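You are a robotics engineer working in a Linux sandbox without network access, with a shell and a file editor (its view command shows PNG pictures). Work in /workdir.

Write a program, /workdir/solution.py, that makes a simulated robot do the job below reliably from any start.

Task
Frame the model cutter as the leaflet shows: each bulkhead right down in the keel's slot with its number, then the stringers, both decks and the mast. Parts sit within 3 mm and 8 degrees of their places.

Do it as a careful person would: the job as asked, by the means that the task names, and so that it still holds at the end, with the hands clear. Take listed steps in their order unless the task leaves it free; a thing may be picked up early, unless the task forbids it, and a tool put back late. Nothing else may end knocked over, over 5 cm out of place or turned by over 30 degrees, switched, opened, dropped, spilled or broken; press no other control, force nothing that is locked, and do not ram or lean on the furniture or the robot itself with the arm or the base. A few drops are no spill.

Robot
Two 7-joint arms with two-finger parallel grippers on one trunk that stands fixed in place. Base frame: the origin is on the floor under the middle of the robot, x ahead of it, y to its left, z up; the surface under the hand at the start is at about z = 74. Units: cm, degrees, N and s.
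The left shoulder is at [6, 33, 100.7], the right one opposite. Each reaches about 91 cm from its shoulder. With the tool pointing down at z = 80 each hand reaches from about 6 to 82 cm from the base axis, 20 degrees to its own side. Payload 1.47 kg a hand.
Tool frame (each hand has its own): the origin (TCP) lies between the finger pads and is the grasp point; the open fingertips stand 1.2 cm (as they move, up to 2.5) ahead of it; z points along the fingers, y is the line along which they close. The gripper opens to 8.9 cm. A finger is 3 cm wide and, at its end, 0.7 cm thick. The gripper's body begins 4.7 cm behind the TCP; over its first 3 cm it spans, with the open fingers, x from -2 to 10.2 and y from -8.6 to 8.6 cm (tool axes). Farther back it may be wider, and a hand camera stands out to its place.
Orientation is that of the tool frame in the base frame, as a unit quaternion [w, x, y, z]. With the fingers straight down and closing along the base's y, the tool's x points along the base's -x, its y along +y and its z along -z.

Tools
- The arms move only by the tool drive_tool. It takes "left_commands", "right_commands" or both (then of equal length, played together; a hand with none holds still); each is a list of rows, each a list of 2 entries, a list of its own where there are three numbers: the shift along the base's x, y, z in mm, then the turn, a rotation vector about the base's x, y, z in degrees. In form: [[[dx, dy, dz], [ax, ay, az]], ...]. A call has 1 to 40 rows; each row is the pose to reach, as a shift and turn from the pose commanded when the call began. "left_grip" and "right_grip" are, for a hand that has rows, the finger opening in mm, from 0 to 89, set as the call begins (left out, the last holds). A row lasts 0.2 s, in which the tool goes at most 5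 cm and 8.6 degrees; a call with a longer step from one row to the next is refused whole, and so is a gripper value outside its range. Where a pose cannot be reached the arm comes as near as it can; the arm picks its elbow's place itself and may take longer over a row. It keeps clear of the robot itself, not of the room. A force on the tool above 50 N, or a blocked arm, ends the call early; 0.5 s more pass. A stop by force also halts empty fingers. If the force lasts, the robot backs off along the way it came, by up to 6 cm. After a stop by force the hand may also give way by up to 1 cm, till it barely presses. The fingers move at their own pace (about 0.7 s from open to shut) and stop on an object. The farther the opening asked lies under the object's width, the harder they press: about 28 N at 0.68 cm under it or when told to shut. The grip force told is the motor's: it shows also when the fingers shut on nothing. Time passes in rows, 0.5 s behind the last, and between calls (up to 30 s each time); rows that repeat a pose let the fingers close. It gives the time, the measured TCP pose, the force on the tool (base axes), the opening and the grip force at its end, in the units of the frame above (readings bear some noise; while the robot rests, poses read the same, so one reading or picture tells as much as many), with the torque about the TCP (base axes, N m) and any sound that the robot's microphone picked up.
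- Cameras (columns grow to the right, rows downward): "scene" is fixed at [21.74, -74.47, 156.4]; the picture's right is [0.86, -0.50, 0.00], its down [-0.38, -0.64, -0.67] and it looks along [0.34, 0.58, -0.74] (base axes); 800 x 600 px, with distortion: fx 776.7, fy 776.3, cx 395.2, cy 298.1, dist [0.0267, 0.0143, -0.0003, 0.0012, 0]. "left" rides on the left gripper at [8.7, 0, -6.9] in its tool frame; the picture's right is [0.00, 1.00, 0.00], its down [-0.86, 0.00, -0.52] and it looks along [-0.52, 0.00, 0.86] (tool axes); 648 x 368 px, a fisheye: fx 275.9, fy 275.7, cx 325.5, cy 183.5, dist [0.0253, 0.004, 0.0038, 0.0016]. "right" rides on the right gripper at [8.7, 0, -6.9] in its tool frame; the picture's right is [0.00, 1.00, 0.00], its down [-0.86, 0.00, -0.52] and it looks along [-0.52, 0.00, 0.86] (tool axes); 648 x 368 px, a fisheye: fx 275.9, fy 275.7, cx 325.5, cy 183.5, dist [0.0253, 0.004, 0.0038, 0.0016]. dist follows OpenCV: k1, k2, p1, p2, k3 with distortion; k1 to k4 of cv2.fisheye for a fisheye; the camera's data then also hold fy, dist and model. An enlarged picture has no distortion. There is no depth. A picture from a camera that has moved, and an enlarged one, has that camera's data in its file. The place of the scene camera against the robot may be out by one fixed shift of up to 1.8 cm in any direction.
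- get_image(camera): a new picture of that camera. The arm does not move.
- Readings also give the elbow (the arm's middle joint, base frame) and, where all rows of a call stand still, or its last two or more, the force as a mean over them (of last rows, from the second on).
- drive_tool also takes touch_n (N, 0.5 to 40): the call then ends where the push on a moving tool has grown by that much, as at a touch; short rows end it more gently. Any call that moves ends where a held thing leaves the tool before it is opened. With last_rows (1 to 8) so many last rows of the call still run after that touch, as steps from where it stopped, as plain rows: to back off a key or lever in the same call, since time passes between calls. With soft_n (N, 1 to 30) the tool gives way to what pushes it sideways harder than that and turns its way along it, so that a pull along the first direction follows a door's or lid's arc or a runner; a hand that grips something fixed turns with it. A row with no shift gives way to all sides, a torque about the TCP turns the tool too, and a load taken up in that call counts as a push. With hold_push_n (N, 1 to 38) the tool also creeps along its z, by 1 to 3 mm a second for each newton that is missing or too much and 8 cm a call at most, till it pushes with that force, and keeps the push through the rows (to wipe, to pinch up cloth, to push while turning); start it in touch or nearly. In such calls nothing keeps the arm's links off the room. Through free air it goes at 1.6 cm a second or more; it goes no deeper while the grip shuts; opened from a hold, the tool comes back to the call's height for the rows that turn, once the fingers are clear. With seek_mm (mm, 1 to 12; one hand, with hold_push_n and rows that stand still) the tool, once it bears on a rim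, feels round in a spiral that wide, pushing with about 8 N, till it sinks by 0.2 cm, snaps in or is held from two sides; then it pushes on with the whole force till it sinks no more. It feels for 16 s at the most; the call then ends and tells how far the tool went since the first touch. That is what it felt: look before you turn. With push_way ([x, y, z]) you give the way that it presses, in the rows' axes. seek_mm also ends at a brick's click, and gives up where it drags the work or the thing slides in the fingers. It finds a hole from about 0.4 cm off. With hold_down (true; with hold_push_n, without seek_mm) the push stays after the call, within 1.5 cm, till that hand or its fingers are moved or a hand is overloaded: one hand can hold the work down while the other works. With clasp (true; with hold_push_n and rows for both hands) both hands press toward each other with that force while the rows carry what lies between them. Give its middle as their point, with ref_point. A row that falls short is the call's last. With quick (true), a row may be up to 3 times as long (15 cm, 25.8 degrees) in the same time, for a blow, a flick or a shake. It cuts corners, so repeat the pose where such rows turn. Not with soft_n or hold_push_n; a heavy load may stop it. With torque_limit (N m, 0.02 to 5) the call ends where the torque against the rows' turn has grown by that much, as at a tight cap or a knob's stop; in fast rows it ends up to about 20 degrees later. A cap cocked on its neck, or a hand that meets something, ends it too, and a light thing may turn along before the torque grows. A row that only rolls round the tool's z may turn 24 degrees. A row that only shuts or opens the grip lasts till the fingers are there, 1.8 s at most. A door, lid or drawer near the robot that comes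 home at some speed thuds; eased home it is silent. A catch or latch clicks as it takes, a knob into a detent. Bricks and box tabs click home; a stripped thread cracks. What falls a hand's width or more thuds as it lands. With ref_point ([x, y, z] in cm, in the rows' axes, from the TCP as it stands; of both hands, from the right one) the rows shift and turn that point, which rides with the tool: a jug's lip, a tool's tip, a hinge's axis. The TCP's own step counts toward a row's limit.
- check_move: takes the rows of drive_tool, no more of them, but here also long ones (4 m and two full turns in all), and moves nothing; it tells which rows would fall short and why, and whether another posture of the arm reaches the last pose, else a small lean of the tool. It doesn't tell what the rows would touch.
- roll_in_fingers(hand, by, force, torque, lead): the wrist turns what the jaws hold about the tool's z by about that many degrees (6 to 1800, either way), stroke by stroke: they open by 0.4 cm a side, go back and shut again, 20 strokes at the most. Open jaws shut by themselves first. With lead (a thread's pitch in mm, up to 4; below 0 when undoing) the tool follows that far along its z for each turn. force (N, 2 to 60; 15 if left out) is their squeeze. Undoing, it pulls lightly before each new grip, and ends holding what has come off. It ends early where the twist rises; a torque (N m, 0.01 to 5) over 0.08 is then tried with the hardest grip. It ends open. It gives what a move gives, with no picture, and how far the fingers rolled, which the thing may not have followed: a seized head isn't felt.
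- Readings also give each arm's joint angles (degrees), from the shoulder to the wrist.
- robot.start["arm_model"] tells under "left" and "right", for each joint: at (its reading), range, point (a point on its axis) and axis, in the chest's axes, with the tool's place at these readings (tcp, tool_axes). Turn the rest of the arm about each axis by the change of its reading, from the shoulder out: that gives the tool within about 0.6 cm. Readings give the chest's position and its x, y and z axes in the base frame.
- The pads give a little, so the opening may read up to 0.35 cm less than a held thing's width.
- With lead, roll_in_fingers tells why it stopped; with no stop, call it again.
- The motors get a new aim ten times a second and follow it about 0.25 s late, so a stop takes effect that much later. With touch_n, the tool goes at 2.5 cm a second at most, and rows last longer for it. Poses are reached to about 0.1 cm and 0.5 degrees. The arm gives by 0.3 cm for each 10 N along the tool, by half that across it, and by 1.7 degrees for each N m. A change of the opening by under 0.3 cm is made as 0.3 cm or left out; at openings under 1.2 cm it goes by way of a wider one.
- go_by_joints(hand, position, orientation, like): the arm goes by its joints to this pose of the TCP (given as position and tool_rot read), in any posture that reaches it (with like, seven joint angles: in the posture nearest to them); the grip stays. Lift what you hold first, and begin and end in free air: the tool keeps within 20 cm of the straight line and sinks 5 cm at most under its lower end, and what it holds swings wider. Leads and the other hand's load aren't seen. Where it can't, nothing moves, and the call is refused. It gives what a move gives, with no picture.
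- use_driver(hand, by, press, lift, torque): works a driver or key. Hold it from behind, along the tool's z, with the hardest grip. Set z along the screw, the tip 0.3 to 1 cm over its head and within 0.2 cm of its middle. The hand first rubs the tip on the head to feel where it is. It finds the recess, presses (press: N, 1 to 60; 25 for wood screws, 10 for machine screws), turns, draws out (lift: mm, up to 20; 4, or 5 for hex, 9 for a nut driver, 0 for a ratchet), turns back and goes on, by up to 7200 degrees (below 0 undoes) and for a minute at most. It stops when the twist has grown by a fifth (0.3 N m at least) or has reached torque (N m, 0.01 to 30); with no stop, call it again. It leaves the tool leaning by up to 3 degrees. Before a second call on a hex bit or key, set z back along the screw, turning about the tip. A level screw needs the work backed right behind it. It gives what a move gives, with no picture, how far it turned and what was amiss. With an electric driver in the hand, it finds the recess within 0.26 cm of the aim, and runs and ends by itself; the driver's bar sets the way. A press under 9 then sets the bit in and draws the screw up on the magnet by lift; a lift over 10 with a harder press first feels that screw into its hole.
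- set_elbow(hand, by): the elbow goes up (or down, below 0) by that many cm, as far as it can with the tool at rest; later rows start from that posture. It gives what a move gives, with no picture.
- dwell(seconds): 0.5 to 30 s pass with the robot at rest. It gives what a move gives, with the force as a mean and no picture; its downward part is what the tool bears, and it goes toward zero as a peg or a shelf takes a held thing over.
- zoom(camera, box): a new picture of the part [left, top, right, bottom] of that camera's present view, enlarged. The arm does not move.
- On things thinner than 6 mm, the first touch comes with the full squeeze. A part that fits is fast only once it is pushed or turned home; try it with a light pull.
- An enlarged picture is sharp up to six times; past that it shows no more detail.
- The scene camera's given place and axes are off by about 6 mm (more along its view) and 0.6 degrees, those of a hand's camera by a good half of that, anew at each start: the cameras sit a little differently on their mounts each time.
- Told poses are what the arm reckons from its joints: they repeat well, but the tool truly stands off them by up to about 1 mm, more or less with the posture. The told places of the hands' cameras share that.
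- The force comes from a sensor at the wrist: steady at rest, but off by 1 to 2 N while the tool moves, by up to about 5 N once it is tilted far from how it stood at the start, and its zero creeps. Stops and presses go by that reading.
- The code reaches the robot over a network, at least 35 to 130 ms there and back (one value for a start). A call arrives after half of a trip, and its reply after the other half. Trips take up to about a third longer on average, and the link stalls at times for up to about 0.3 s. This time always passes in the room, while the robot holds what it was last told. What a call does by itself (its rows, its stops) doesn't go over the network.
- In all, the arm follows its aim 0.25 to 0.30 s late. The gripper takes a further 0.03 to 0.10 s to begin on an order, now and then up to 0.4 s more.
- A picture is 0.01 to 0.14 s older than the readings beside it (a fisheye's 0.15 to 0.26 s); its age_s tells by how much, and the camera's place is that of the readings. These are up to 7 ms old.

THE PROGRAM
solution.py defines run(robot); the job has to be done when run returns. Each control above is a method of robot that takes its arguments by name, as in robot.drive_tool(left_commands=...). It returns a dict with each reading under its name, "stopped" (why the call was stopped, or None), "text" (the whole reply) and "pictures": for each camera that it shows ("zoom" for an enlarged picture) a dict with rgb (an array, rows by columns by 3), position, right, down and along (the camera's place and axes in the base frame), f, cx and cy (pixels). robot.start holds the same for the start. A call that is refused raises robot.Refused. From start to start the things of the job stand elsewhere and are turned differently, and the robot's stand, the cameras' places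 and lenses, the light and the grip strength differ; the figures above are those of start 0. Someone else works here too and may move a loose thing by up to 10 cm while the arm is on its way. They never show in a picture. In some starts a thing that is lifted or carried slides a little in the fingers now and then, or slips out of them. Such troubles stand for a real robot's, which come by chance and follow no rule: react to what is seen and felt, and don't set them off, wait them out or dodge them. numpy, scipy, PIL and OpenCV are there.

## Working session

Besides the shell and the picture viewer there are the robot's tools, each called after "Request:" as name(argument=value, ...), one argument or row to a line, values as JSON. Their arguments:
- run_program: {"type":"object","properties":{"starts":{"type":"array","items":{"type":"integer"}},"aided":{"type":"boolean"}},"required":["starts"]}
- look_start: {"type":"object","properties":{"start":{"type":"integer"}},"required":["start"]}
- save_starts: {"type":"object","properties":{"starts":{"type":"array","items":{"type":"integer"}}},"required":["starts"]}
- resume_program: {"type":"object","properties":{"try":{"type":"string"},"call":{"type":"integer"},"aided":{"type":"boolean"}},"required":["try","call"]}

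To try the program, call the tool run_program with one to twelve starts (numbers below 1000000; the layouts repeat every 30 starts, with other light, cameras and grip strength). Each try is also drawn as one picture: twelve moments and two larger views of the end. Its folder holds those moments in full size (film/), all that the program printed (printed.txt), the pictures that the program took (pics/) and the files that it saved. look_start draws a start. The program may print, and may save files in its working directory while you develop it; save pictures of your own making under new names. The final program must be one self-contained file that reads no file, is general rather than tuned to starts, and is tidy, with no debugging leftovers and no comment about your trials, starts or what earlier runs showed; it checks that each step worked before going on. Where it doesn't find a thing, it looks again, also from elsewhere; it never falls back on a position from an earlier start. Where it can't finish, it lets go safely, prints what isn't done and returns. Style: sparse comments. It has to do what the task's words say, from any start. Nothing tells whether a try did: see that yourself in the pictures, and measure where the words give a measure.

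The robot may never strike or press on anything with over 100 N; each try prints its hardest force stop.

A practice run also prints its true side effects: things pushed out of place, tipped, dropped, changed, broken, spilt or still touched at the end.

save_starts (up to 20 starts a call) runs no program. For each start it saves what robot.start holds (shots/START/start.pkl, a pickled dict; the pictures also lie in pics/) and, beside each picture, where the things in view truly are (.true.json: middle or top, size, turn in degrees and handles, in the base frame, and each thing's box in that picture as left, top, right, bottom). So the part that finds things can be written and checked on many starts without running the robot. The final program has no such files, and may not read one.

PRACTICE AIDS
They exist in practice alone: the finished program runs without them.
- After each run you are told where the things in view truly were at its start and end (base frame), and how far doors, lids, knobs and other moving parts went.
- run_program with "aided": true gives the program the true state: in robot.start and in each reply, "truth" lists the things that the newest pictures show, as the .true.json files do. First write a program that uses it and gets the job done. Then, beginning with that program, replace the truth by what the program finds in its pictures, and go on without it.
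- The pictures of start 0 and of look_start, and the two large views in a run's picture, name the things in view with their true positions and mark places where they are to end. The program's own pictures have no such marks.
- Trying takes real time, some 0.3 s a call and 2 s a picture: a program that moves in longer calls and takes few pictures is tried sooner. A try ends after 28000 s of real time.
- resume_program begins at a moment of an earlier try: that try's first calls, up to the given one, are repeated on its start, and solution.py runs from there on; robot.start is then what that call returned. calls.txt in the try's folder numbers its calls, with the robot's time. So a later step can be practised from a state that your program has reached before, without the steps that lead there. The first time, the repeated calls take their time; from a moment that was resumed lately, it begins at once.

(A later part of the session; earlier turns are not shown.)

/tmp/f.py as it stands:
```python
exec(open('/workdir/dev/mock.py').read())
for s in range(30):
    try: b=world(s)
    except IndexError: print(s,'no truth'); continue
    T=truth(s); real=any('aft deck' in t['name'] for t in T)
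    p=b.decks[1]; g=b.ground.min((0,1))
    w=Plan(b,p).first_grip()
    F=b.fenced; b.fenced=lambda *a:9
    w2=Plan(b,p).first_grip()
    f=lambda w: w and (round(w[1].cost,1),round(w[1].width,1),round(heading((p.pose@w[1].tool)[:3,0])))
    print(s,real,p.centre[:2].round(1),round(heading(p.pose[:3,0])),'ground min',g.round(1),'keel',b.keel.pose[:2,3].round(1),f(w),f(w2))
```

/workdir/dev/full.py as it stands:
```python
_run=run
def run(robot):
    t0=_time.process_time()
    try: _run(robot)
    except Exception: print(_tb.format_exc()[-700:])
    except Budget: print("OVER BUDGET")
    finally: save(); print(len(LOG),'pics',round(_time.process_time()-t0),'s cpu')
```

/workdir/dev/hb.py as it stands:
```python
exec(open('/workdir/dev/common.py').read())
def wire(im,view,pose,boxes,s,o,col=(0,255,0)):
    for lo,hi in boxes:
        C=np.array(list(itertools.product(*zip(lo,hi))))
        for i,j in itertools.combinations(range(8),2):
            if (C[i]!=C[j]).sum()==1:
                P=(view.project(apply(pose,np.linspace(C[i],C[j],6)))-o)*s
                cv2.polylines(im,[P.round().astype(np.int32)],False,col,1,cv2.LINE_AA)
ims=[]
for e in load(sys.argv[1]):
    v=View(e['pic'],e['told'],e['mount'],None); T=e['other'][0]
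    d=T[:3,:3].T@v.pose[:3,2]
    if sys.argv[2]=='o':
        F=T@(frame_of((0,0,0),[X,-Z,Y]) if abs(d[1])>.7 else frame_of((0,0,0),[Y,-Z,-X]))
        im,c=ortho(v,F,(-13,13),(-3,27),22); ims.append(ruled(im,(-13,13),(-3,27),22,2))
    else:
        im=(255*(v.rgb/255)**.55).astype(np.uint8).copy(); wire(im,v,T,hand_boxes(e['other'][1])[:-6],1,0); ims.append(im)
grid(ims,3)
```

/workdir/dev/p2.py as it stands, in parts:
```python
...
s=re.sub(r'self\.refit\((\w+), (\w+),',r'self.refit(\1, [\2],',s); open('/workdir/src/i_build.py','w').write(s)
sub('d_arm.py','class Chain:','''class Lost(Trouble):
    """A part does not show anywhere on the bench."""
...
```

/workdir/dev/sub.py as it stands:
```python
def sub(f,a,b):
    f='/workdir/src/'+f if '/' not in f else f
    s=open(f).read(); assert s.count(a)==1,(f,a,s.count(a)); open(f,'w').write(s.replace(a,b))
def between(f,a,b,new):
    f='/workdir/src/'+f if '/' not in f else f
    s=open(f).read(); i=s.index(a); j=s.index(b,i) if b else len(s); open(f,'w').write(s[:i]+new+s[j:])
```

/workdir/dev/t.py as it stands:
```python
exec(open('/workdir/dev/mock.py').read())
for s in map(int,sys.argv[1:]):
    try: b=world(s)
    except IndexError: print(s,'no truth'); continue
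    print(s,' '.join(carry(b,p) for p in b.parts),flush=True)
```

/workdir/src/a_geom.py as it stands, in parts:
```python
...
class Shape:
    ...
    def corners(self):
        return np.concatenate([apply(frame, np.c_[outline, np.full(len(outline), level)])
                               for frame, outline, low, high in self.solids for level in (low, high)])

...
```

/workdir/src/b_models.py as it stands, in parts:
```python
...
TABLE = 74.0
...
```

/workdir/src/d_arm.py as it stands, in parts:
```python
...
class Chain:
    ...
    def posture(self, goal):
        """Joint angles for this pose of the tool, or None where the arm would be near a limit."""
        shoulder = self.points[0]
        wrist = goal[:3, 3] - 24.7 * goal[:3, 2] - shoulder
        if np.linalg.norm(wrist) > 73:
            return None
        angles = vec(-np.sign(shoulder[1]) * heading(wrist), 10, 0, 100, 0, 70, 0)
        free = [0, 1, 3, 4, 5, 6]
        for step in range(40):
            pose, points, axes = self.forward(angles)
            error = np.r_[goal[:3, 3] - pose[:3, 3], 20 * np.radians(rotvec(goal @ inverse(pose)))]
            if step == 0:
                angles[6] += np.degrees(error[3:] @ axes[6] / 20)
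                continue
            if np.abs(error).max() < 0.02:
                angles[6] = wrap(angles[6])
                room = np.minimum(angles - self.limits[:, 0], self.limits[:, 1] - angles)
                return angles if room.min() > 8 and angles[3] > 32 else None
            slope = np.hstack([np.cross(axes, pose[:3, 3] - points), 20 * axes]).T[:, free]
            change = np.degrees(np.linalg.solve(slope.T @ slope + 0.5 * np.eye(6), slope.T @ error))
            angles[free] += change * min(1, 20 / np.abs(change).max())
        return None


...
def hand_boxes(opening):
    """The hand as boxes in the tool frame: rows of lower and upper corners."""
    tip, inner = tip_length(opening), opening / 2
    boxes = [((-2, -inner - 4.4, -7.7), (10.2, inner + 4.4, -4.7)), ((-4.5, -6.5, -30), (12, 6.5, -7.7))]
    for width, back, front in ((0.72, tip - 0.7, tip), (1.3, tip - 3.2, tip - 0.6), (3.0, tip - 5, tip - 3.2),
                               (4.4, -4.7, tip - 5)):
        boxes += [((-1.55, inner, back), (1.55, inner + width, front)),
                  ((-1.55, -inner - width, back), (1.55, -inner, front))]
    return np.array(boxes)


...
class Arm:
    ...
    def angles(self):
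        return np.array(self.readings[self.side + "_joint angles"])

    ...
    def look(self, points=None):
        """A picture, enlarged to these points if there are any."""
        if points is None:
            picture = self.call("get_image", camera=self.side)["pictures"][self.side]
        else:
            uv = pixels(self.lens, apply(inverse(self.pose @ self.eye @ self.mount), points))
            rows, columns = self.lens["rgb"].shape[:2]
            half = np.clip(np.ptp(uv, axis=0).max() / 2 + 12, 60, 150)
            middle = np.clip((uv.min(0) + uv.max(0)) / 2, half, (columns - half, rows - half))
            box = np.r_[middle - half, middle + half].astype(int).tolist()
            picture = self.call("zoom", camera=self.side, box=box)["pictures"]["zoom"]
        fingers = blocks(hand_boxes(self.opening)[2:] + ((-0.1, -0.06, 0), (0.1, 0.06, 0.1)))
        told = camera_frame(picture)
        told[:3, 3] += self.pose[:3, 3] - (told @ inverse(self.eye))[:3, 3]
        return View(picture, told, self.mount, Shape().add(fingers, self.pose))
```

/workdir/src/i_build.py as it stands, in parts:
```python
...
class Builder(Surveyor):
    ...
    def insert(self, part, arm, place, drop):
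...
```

View /workdir/dev/m.png

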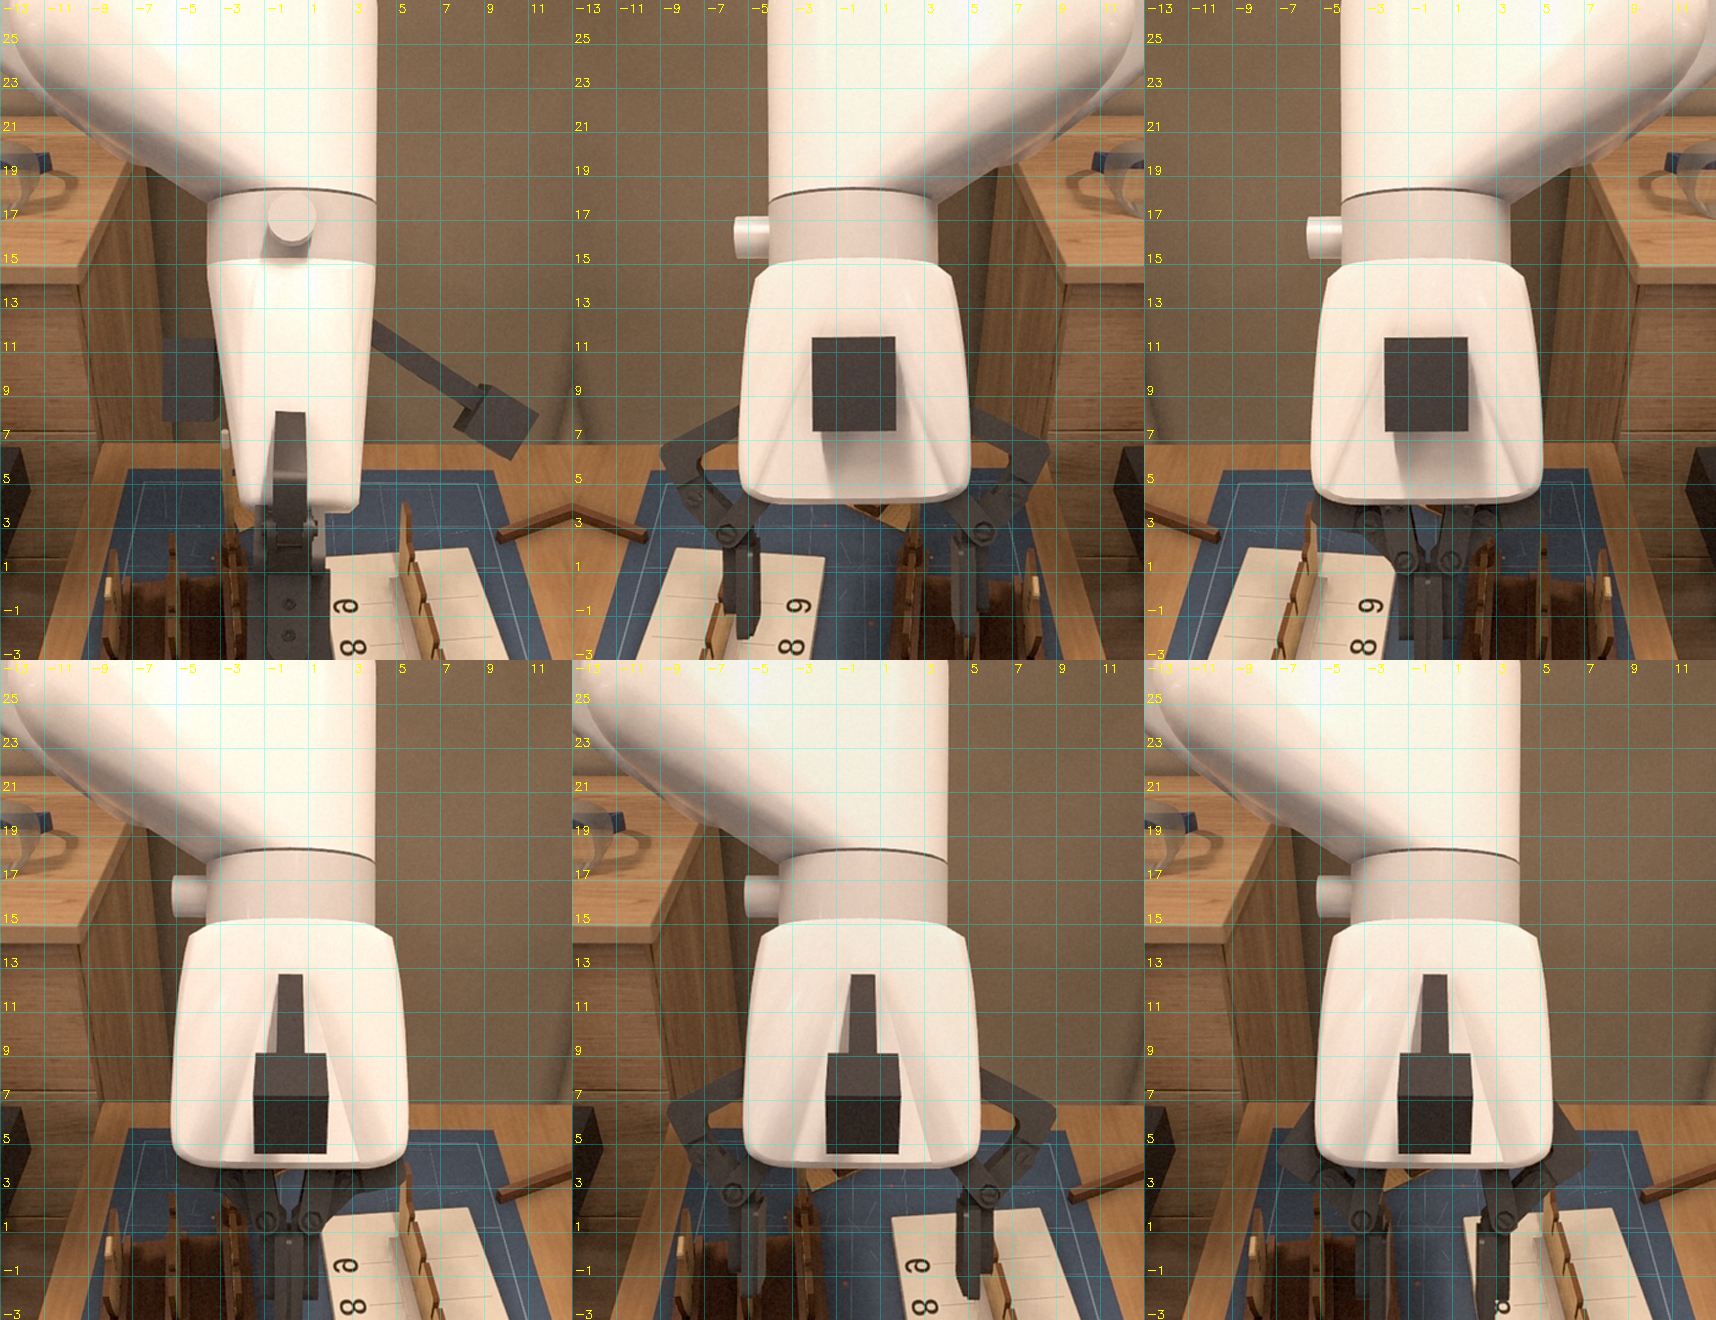

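```bash
cd /workdir; cat > /tmp/ed.py <<'E'
import sys; sys.path.insert(0,'/workdir/dev')
from sub import *
sub('d_arm.py','''    """The hand as boxes in the tool frame: rows of lower and upper corners."""''','''    """The hand as boxes in the tool frame, rows of lower and upper corners; the last eight are the fingers."""''')
sub('d_arm.py','''    boxes = [((-2, -inner - 4.4, -7.7), (10.2, inner + 4.4, -4.7)), ((-4.5, -6.5, -30), (12, 6.5, -7.7))]
''','''    boxes = [((-4.5, -6, -30), (4.5, 6, -7.7)), ((-6.2, -2.2, -13), (11.7, 2.2, -7.7)), ((6, -2, -7.7), (11.7, 2, -5.8)),
             ((-2, -5.7, -7.7), (3.6, 5.7, -4.7)), ((-1.6, -inner - 4.4, -9), (1.6, inner + 4.4, -4.7))]
''')
sub('d_arm.py','hand_boxes(self.opening)[2:]','hand_boxes(self.opening)[-8:]')
sub('d_arm.py','''or None where the arm would be near a limit."""''','''or None where the arm would be near a limit or its wrist low."""''')
sub('d_arm.py','room.min() > 8 and angles[3] > 32 else None','room.min() > 8 and angles[3] > 32 and points[5, 2] > TABLE + 13.5 else None')
sub('/workdir/dev/hb.py','[:-6]','[:5]')
E
python3 /tmp/ed.py; grep -n "hand_boxes" src/*.py | grep "\[" | cut -c1-160; python3 dev/hb.py 025_start0 w;  python3 /tmp/f.py | cut -d' ' -f1,3- | sed 's/ground.*\] (/ (/' 
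```

```text
src/d_arm.py:186:        fingers = blocks(hand_boxes(self.opening)[-8:] + ((-0.1, -0.06, 0), (0.1, 0.06, 0.1)))
src/f_bench.py:63:        return np.concatenate([hand_boxes(arm.opening)] + [[(load.min(0), load.max(0))] for load in loads])
src/h_plan.py:16:    return np.r_[hand_boxes(width), hand_boxes(min(width + gape, 8.9))]
src/h_plan.py:151:        load, hand = np.array([(self.part.corners.min(0), self.part.corners.max(0))]), hand_boxes(8.9)
0 [ 42.2 -39.5] -123  (0.0, 2.8, 57) (0.0, 2.8, 57)
1 [ 39.4 -42.8] -6  (0.0, 2.8, -6) (0.0, 2.8, -6)
2 [ 28.4 -44.2] 122  (0.0, 2.8, -58) (0.0, 2.8, -58)
3 [ 40.5 -46.1] 176  (0.0, 2.8, -4) (0.0, 2.8, -4)
4 [ 36.2 -45.4] 126  (0.0, 2.8, -54) (0.0, 2.8, -54)
5 [ 37.3 -35.8] -59  (0.0, 2.8, 121) (0.0, 2.8, 121)
6 [ 44.5 -42.9] -109  (0.0, 2.8, -109) (0.0, 2.8, -109)
7 [ 37.6 -52.3] -82  (0.0, 2.8, 98) (0.0, 2.8, 98)
8 [ 35.2 -40.8] -89  (0.0, 2.8, 91) (0.0, 2.8, 91)
9 [ 36.7 -39.7] -146  (0.0, 2.8, 34) (0.0, 2.8, 34)
10 [ 39.4 -39.5] 112  (0.0, 2.8, -68) (0.0, 2.8, -68)
11 [ 40.4 -38.6] 99  (0.0, 2.8, 99) (0.0, 2.8, 99)
12 [ 31.7 -48.1] 107  (0.0, 2.8, 107) (0.0, 2.8, 107)
13 [ 31.5 -38.2] -76  (0.0, 2.8, 104) (0.0, 2.8, 104)
14 [ 42.2 -40. ] -105  (0.0, 2.8, 75) (0.0, 2.8, 75)
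15 [ 34.5 -42.8] 3  (0.0, 2.8, -177) (0.0, 2.8, -177)
16 [ 27.  -41.2] -97  (0.9, 3.7, -7) (0.9, 3.7, -7)
17 [ 38.2 -39.4] 0  (0.0, 2.8, 0) (0.0, 2.8, 0)
18 [ 43.8 -36.2] -89  (0.0, 2.8, 91) (0.0, 2.8, 91)
19 [ 48.4 -38.3] 169  (0.0, 2.8, -11) (0.0, 2.8, -11)
20 [ 35.7 -42.9] -86  (0.0, 2.8, 94) (0.0, 2.8, 94)
21 [ 28.1 -44.5] -113  (0.4, 2.8, 67) (0.4, 2.8, 67)
22 [ 39.6 -44.7] -161  (0.0, 2.8, 19) (0.0, 2.8, 19)
23 [ 33.1 -43. ] 105  (0.0, 2.8, 105) (0.0, 2.8, 105)
24 [ 45.9 -38.7] 28  (0.0, 2.8, 28) (0.0, 2.8, 28)
25 [ 33.4 -38.3] 105  (0.0, 2.8, 105) (0.0, 2.8, 105)
26 [ 28.5 -40.5] 123  (0.4, 2.8, -57) (0.4, 2.8, -57)
27 [ 38.3 -38. ] -157  (0.0, 2.8, 23) (0.0, 2.8, 23)
28 [ 38.4 -39.5] -115  (0.0, 2.8, 65) (0.0, 2.8, 65)
29 [ 33.2 -39.4] 92  (0.0, 2.8, 92) (0.0, 2.8, 92)
```

View /workdir/dev/m.png

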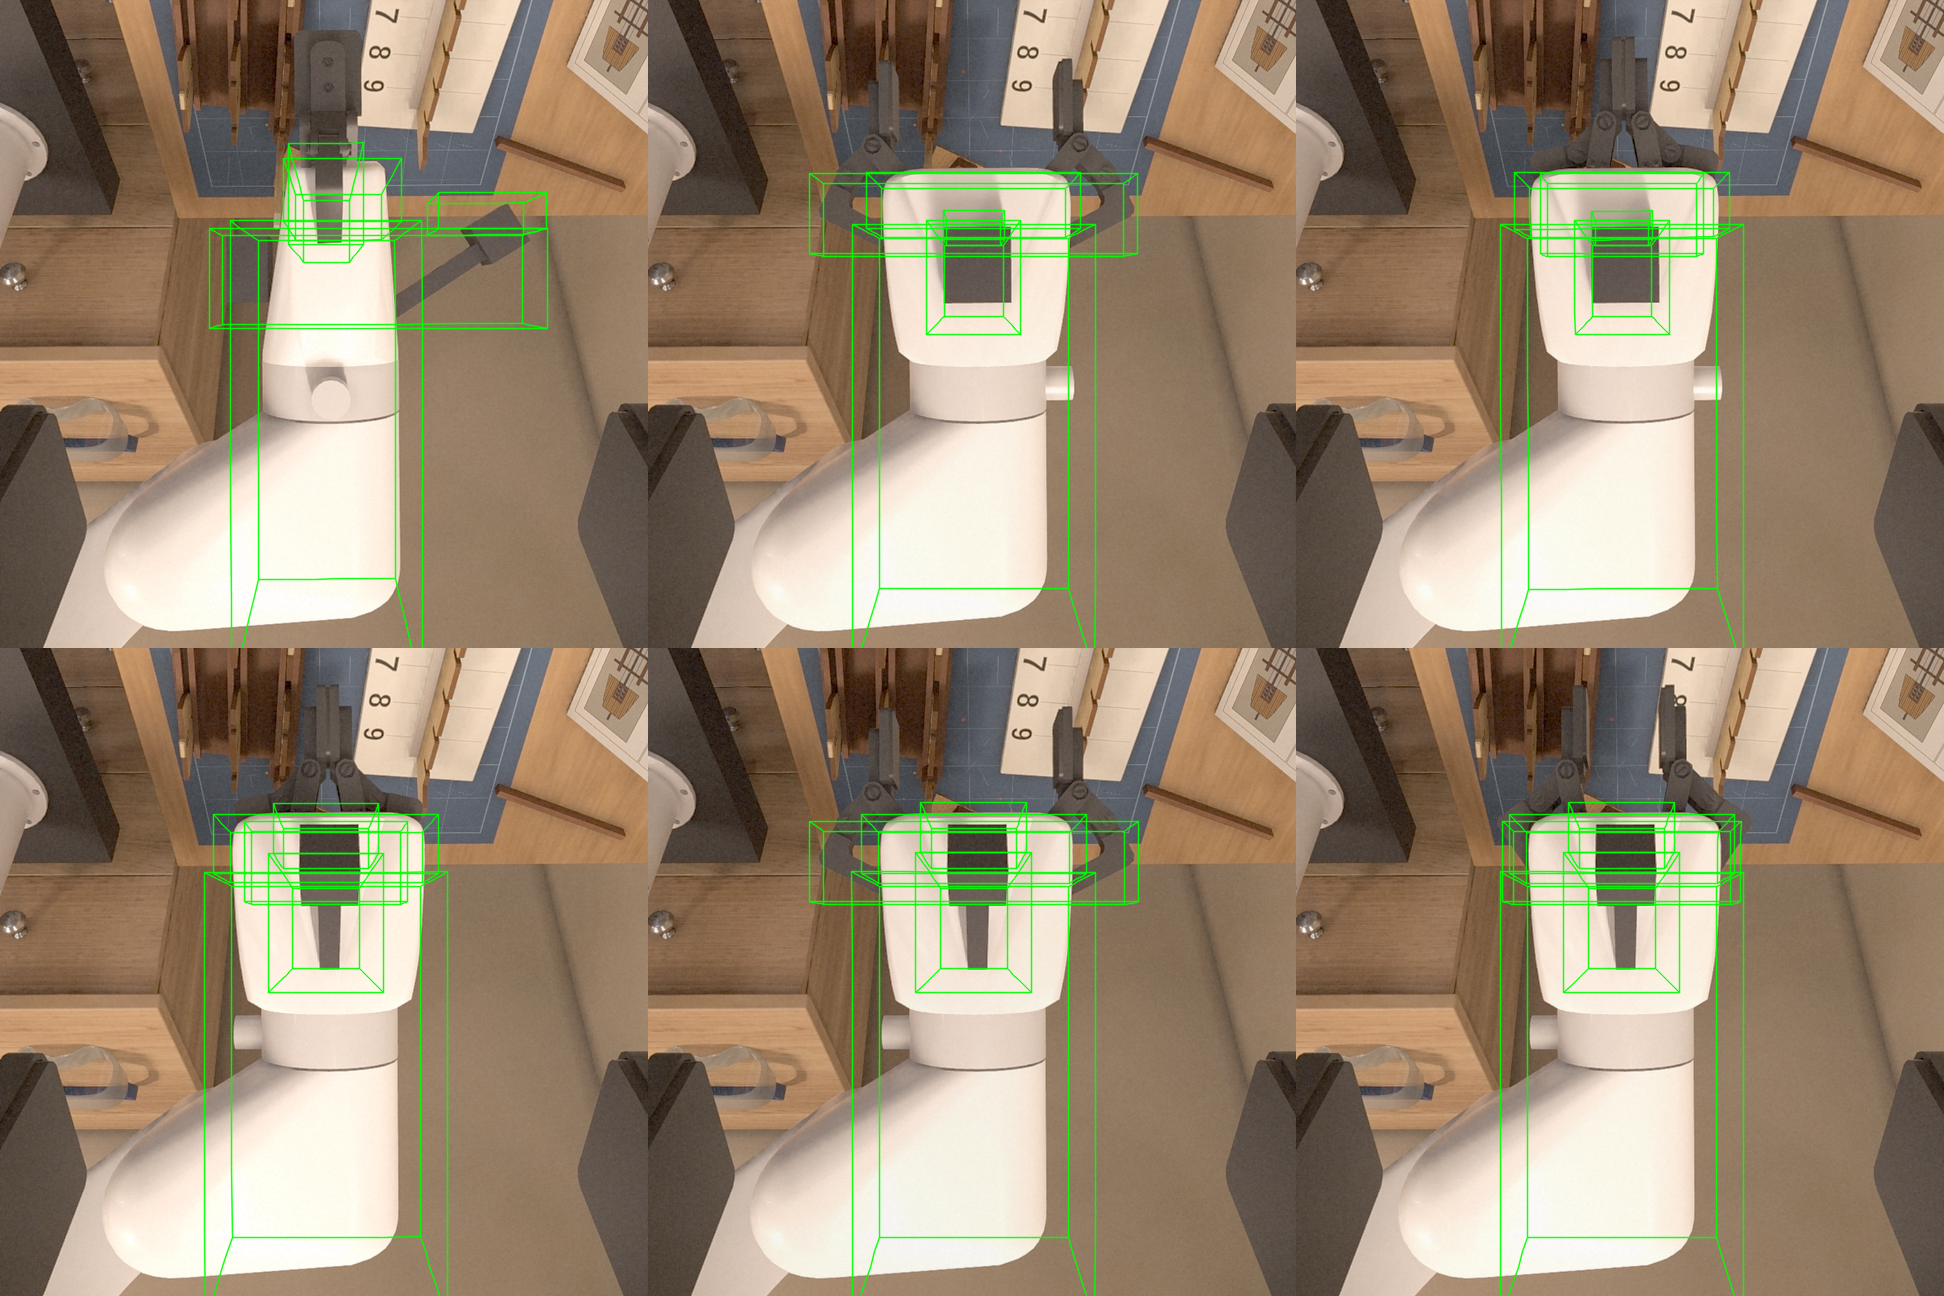

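```bash
cd /workdir; (timeout 550 python3 dev/t.py $(seq 0 14) > /tmp/t0.txt 2>&1 &  timeout 550 python3 dev/t.py $(seq 15 29) > /tmp/t1.txt 2>&1; wait); cat /tmp/t0.txt /tmp/t1.txt | sed 's/r0.0\/0/./g' | cut -c1-200; cat src/*.py dev/rec.py dev/full.py > solution.py; cp -r src old/src5
```

```text
0 . . . r1.5/0 r1.5/0 . . . . r0.7/0 r2.0/0 . . .
1 . . . r1.5/0 r1.5/0 . . . . l2.0/0 r0.7/0 . . .
2 . . . r1.5/0 r1.5/0 . . r0.0/15 . l0.7/0 r0.7/0 . . .
3 . . . r1.5/0 r1.5/0 . . . . r2.4/12 r0.7/0 . . .
4 . . . r1.5/0 r1.5/0 . . . . l0.7/0 r0.7/0 . . .
5 . . . r1.5/0 r1.5/0 . . . . l0.7/0 r2.0/0 . . .
6 . . . r1.5/0 r1.5/0 . . . . r0.7/0 r0.7/0 . . .
7 . . . r1.5/0 r1.6/0 . . . . r0.7/0 r0.7/0 . . .
8 . . . r1.5/0 r1.5/0 . . r0.0/15 . r0.7/0 r0.7/0 . . .
9 . . . r1.5/0 r1.5/0 . . . . l0.7/0 r0.7/0 . . .
10 . . . r1.5/0 r1.5/0 . . . . l0.7/0 r0.7/0 l0.0/0 . .
11 . . . r1.5/0 r1.5/0 . . . . r0.7/0 r2.0/0 . . .
12 . . . r1.5/0 r1.5/0 . . . . r2.0/0 r0.7/0 l0.0/0 . .
13 . . . r1.5/0 r1.5/0 . . . . l0.7/0 r0.7/0 . . .
14 l0.0/0 l0.0/0 . r1.5/0 r1.5/0 . . . . l1.1/12 r2.0/0 l0.0/0 . r0.4/12
15 . . . r1.5/0 r1.5/0 . . . . l0.7/0 r0.7/0 . . .
16 . . . r1.5/0 r1.5/0 . . r1.0/15 . r0.7/0 r0.7/0 l0.0/0 r0.9/12 .
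17 . . . r1.5/0 r1.5/0 . . . . l2.0/0 r0.7/0 l0.0/0 . .
18 l0.0/0 r0.0/15 . r1.5/0 r1.5/0 . . . . r2.0/0 r0.7/0 l0.4/12 . r0.4/12
19 . . . r1.5/0 r1.5/0 . . . . r0.7/0 r0.7/0 . . .
20 . . . r1.5/0 r1.5/0 . . . . l2.0/0 r0.7/0 . . .
21 . . . r1.5/0 r1.5/0 . . r1.0/15 . r0.7/0 r0.7/0 . r0.4/12 .
22 . . . r1.5/0 r1.5/0 . . . . l0.7/0,r0.7/90,m r0.7/0 . . .
23 . . . r1.5/0 r1.5/0 . . r0.0/15 . r0.7/0 r0.7/0 . . .
24 l0.0/0 . . r1.5/0 r1.5/0 . . . . l2.0/0 r0.7/0 . . .
25 . . . r1.5/0 r1.5/0 . . . . l0.7/0 r0.7/0 . . .
26 . . . r1.5/0 r1.5/0 . . . . r0.7/0 r0.7/0 . r0.4/12 .
27 . . . r1.5/0 r1.5/0 . . . . l0.7/0 r0.7/0 . . .
28 . . . r1.5/0 r1.5/0 . . . . l0.7/0 r0.7/0 . . .
29 . . . r1.5/0 r1.5/0 . . . . r0.7/0 r0.7/0 . . .
```

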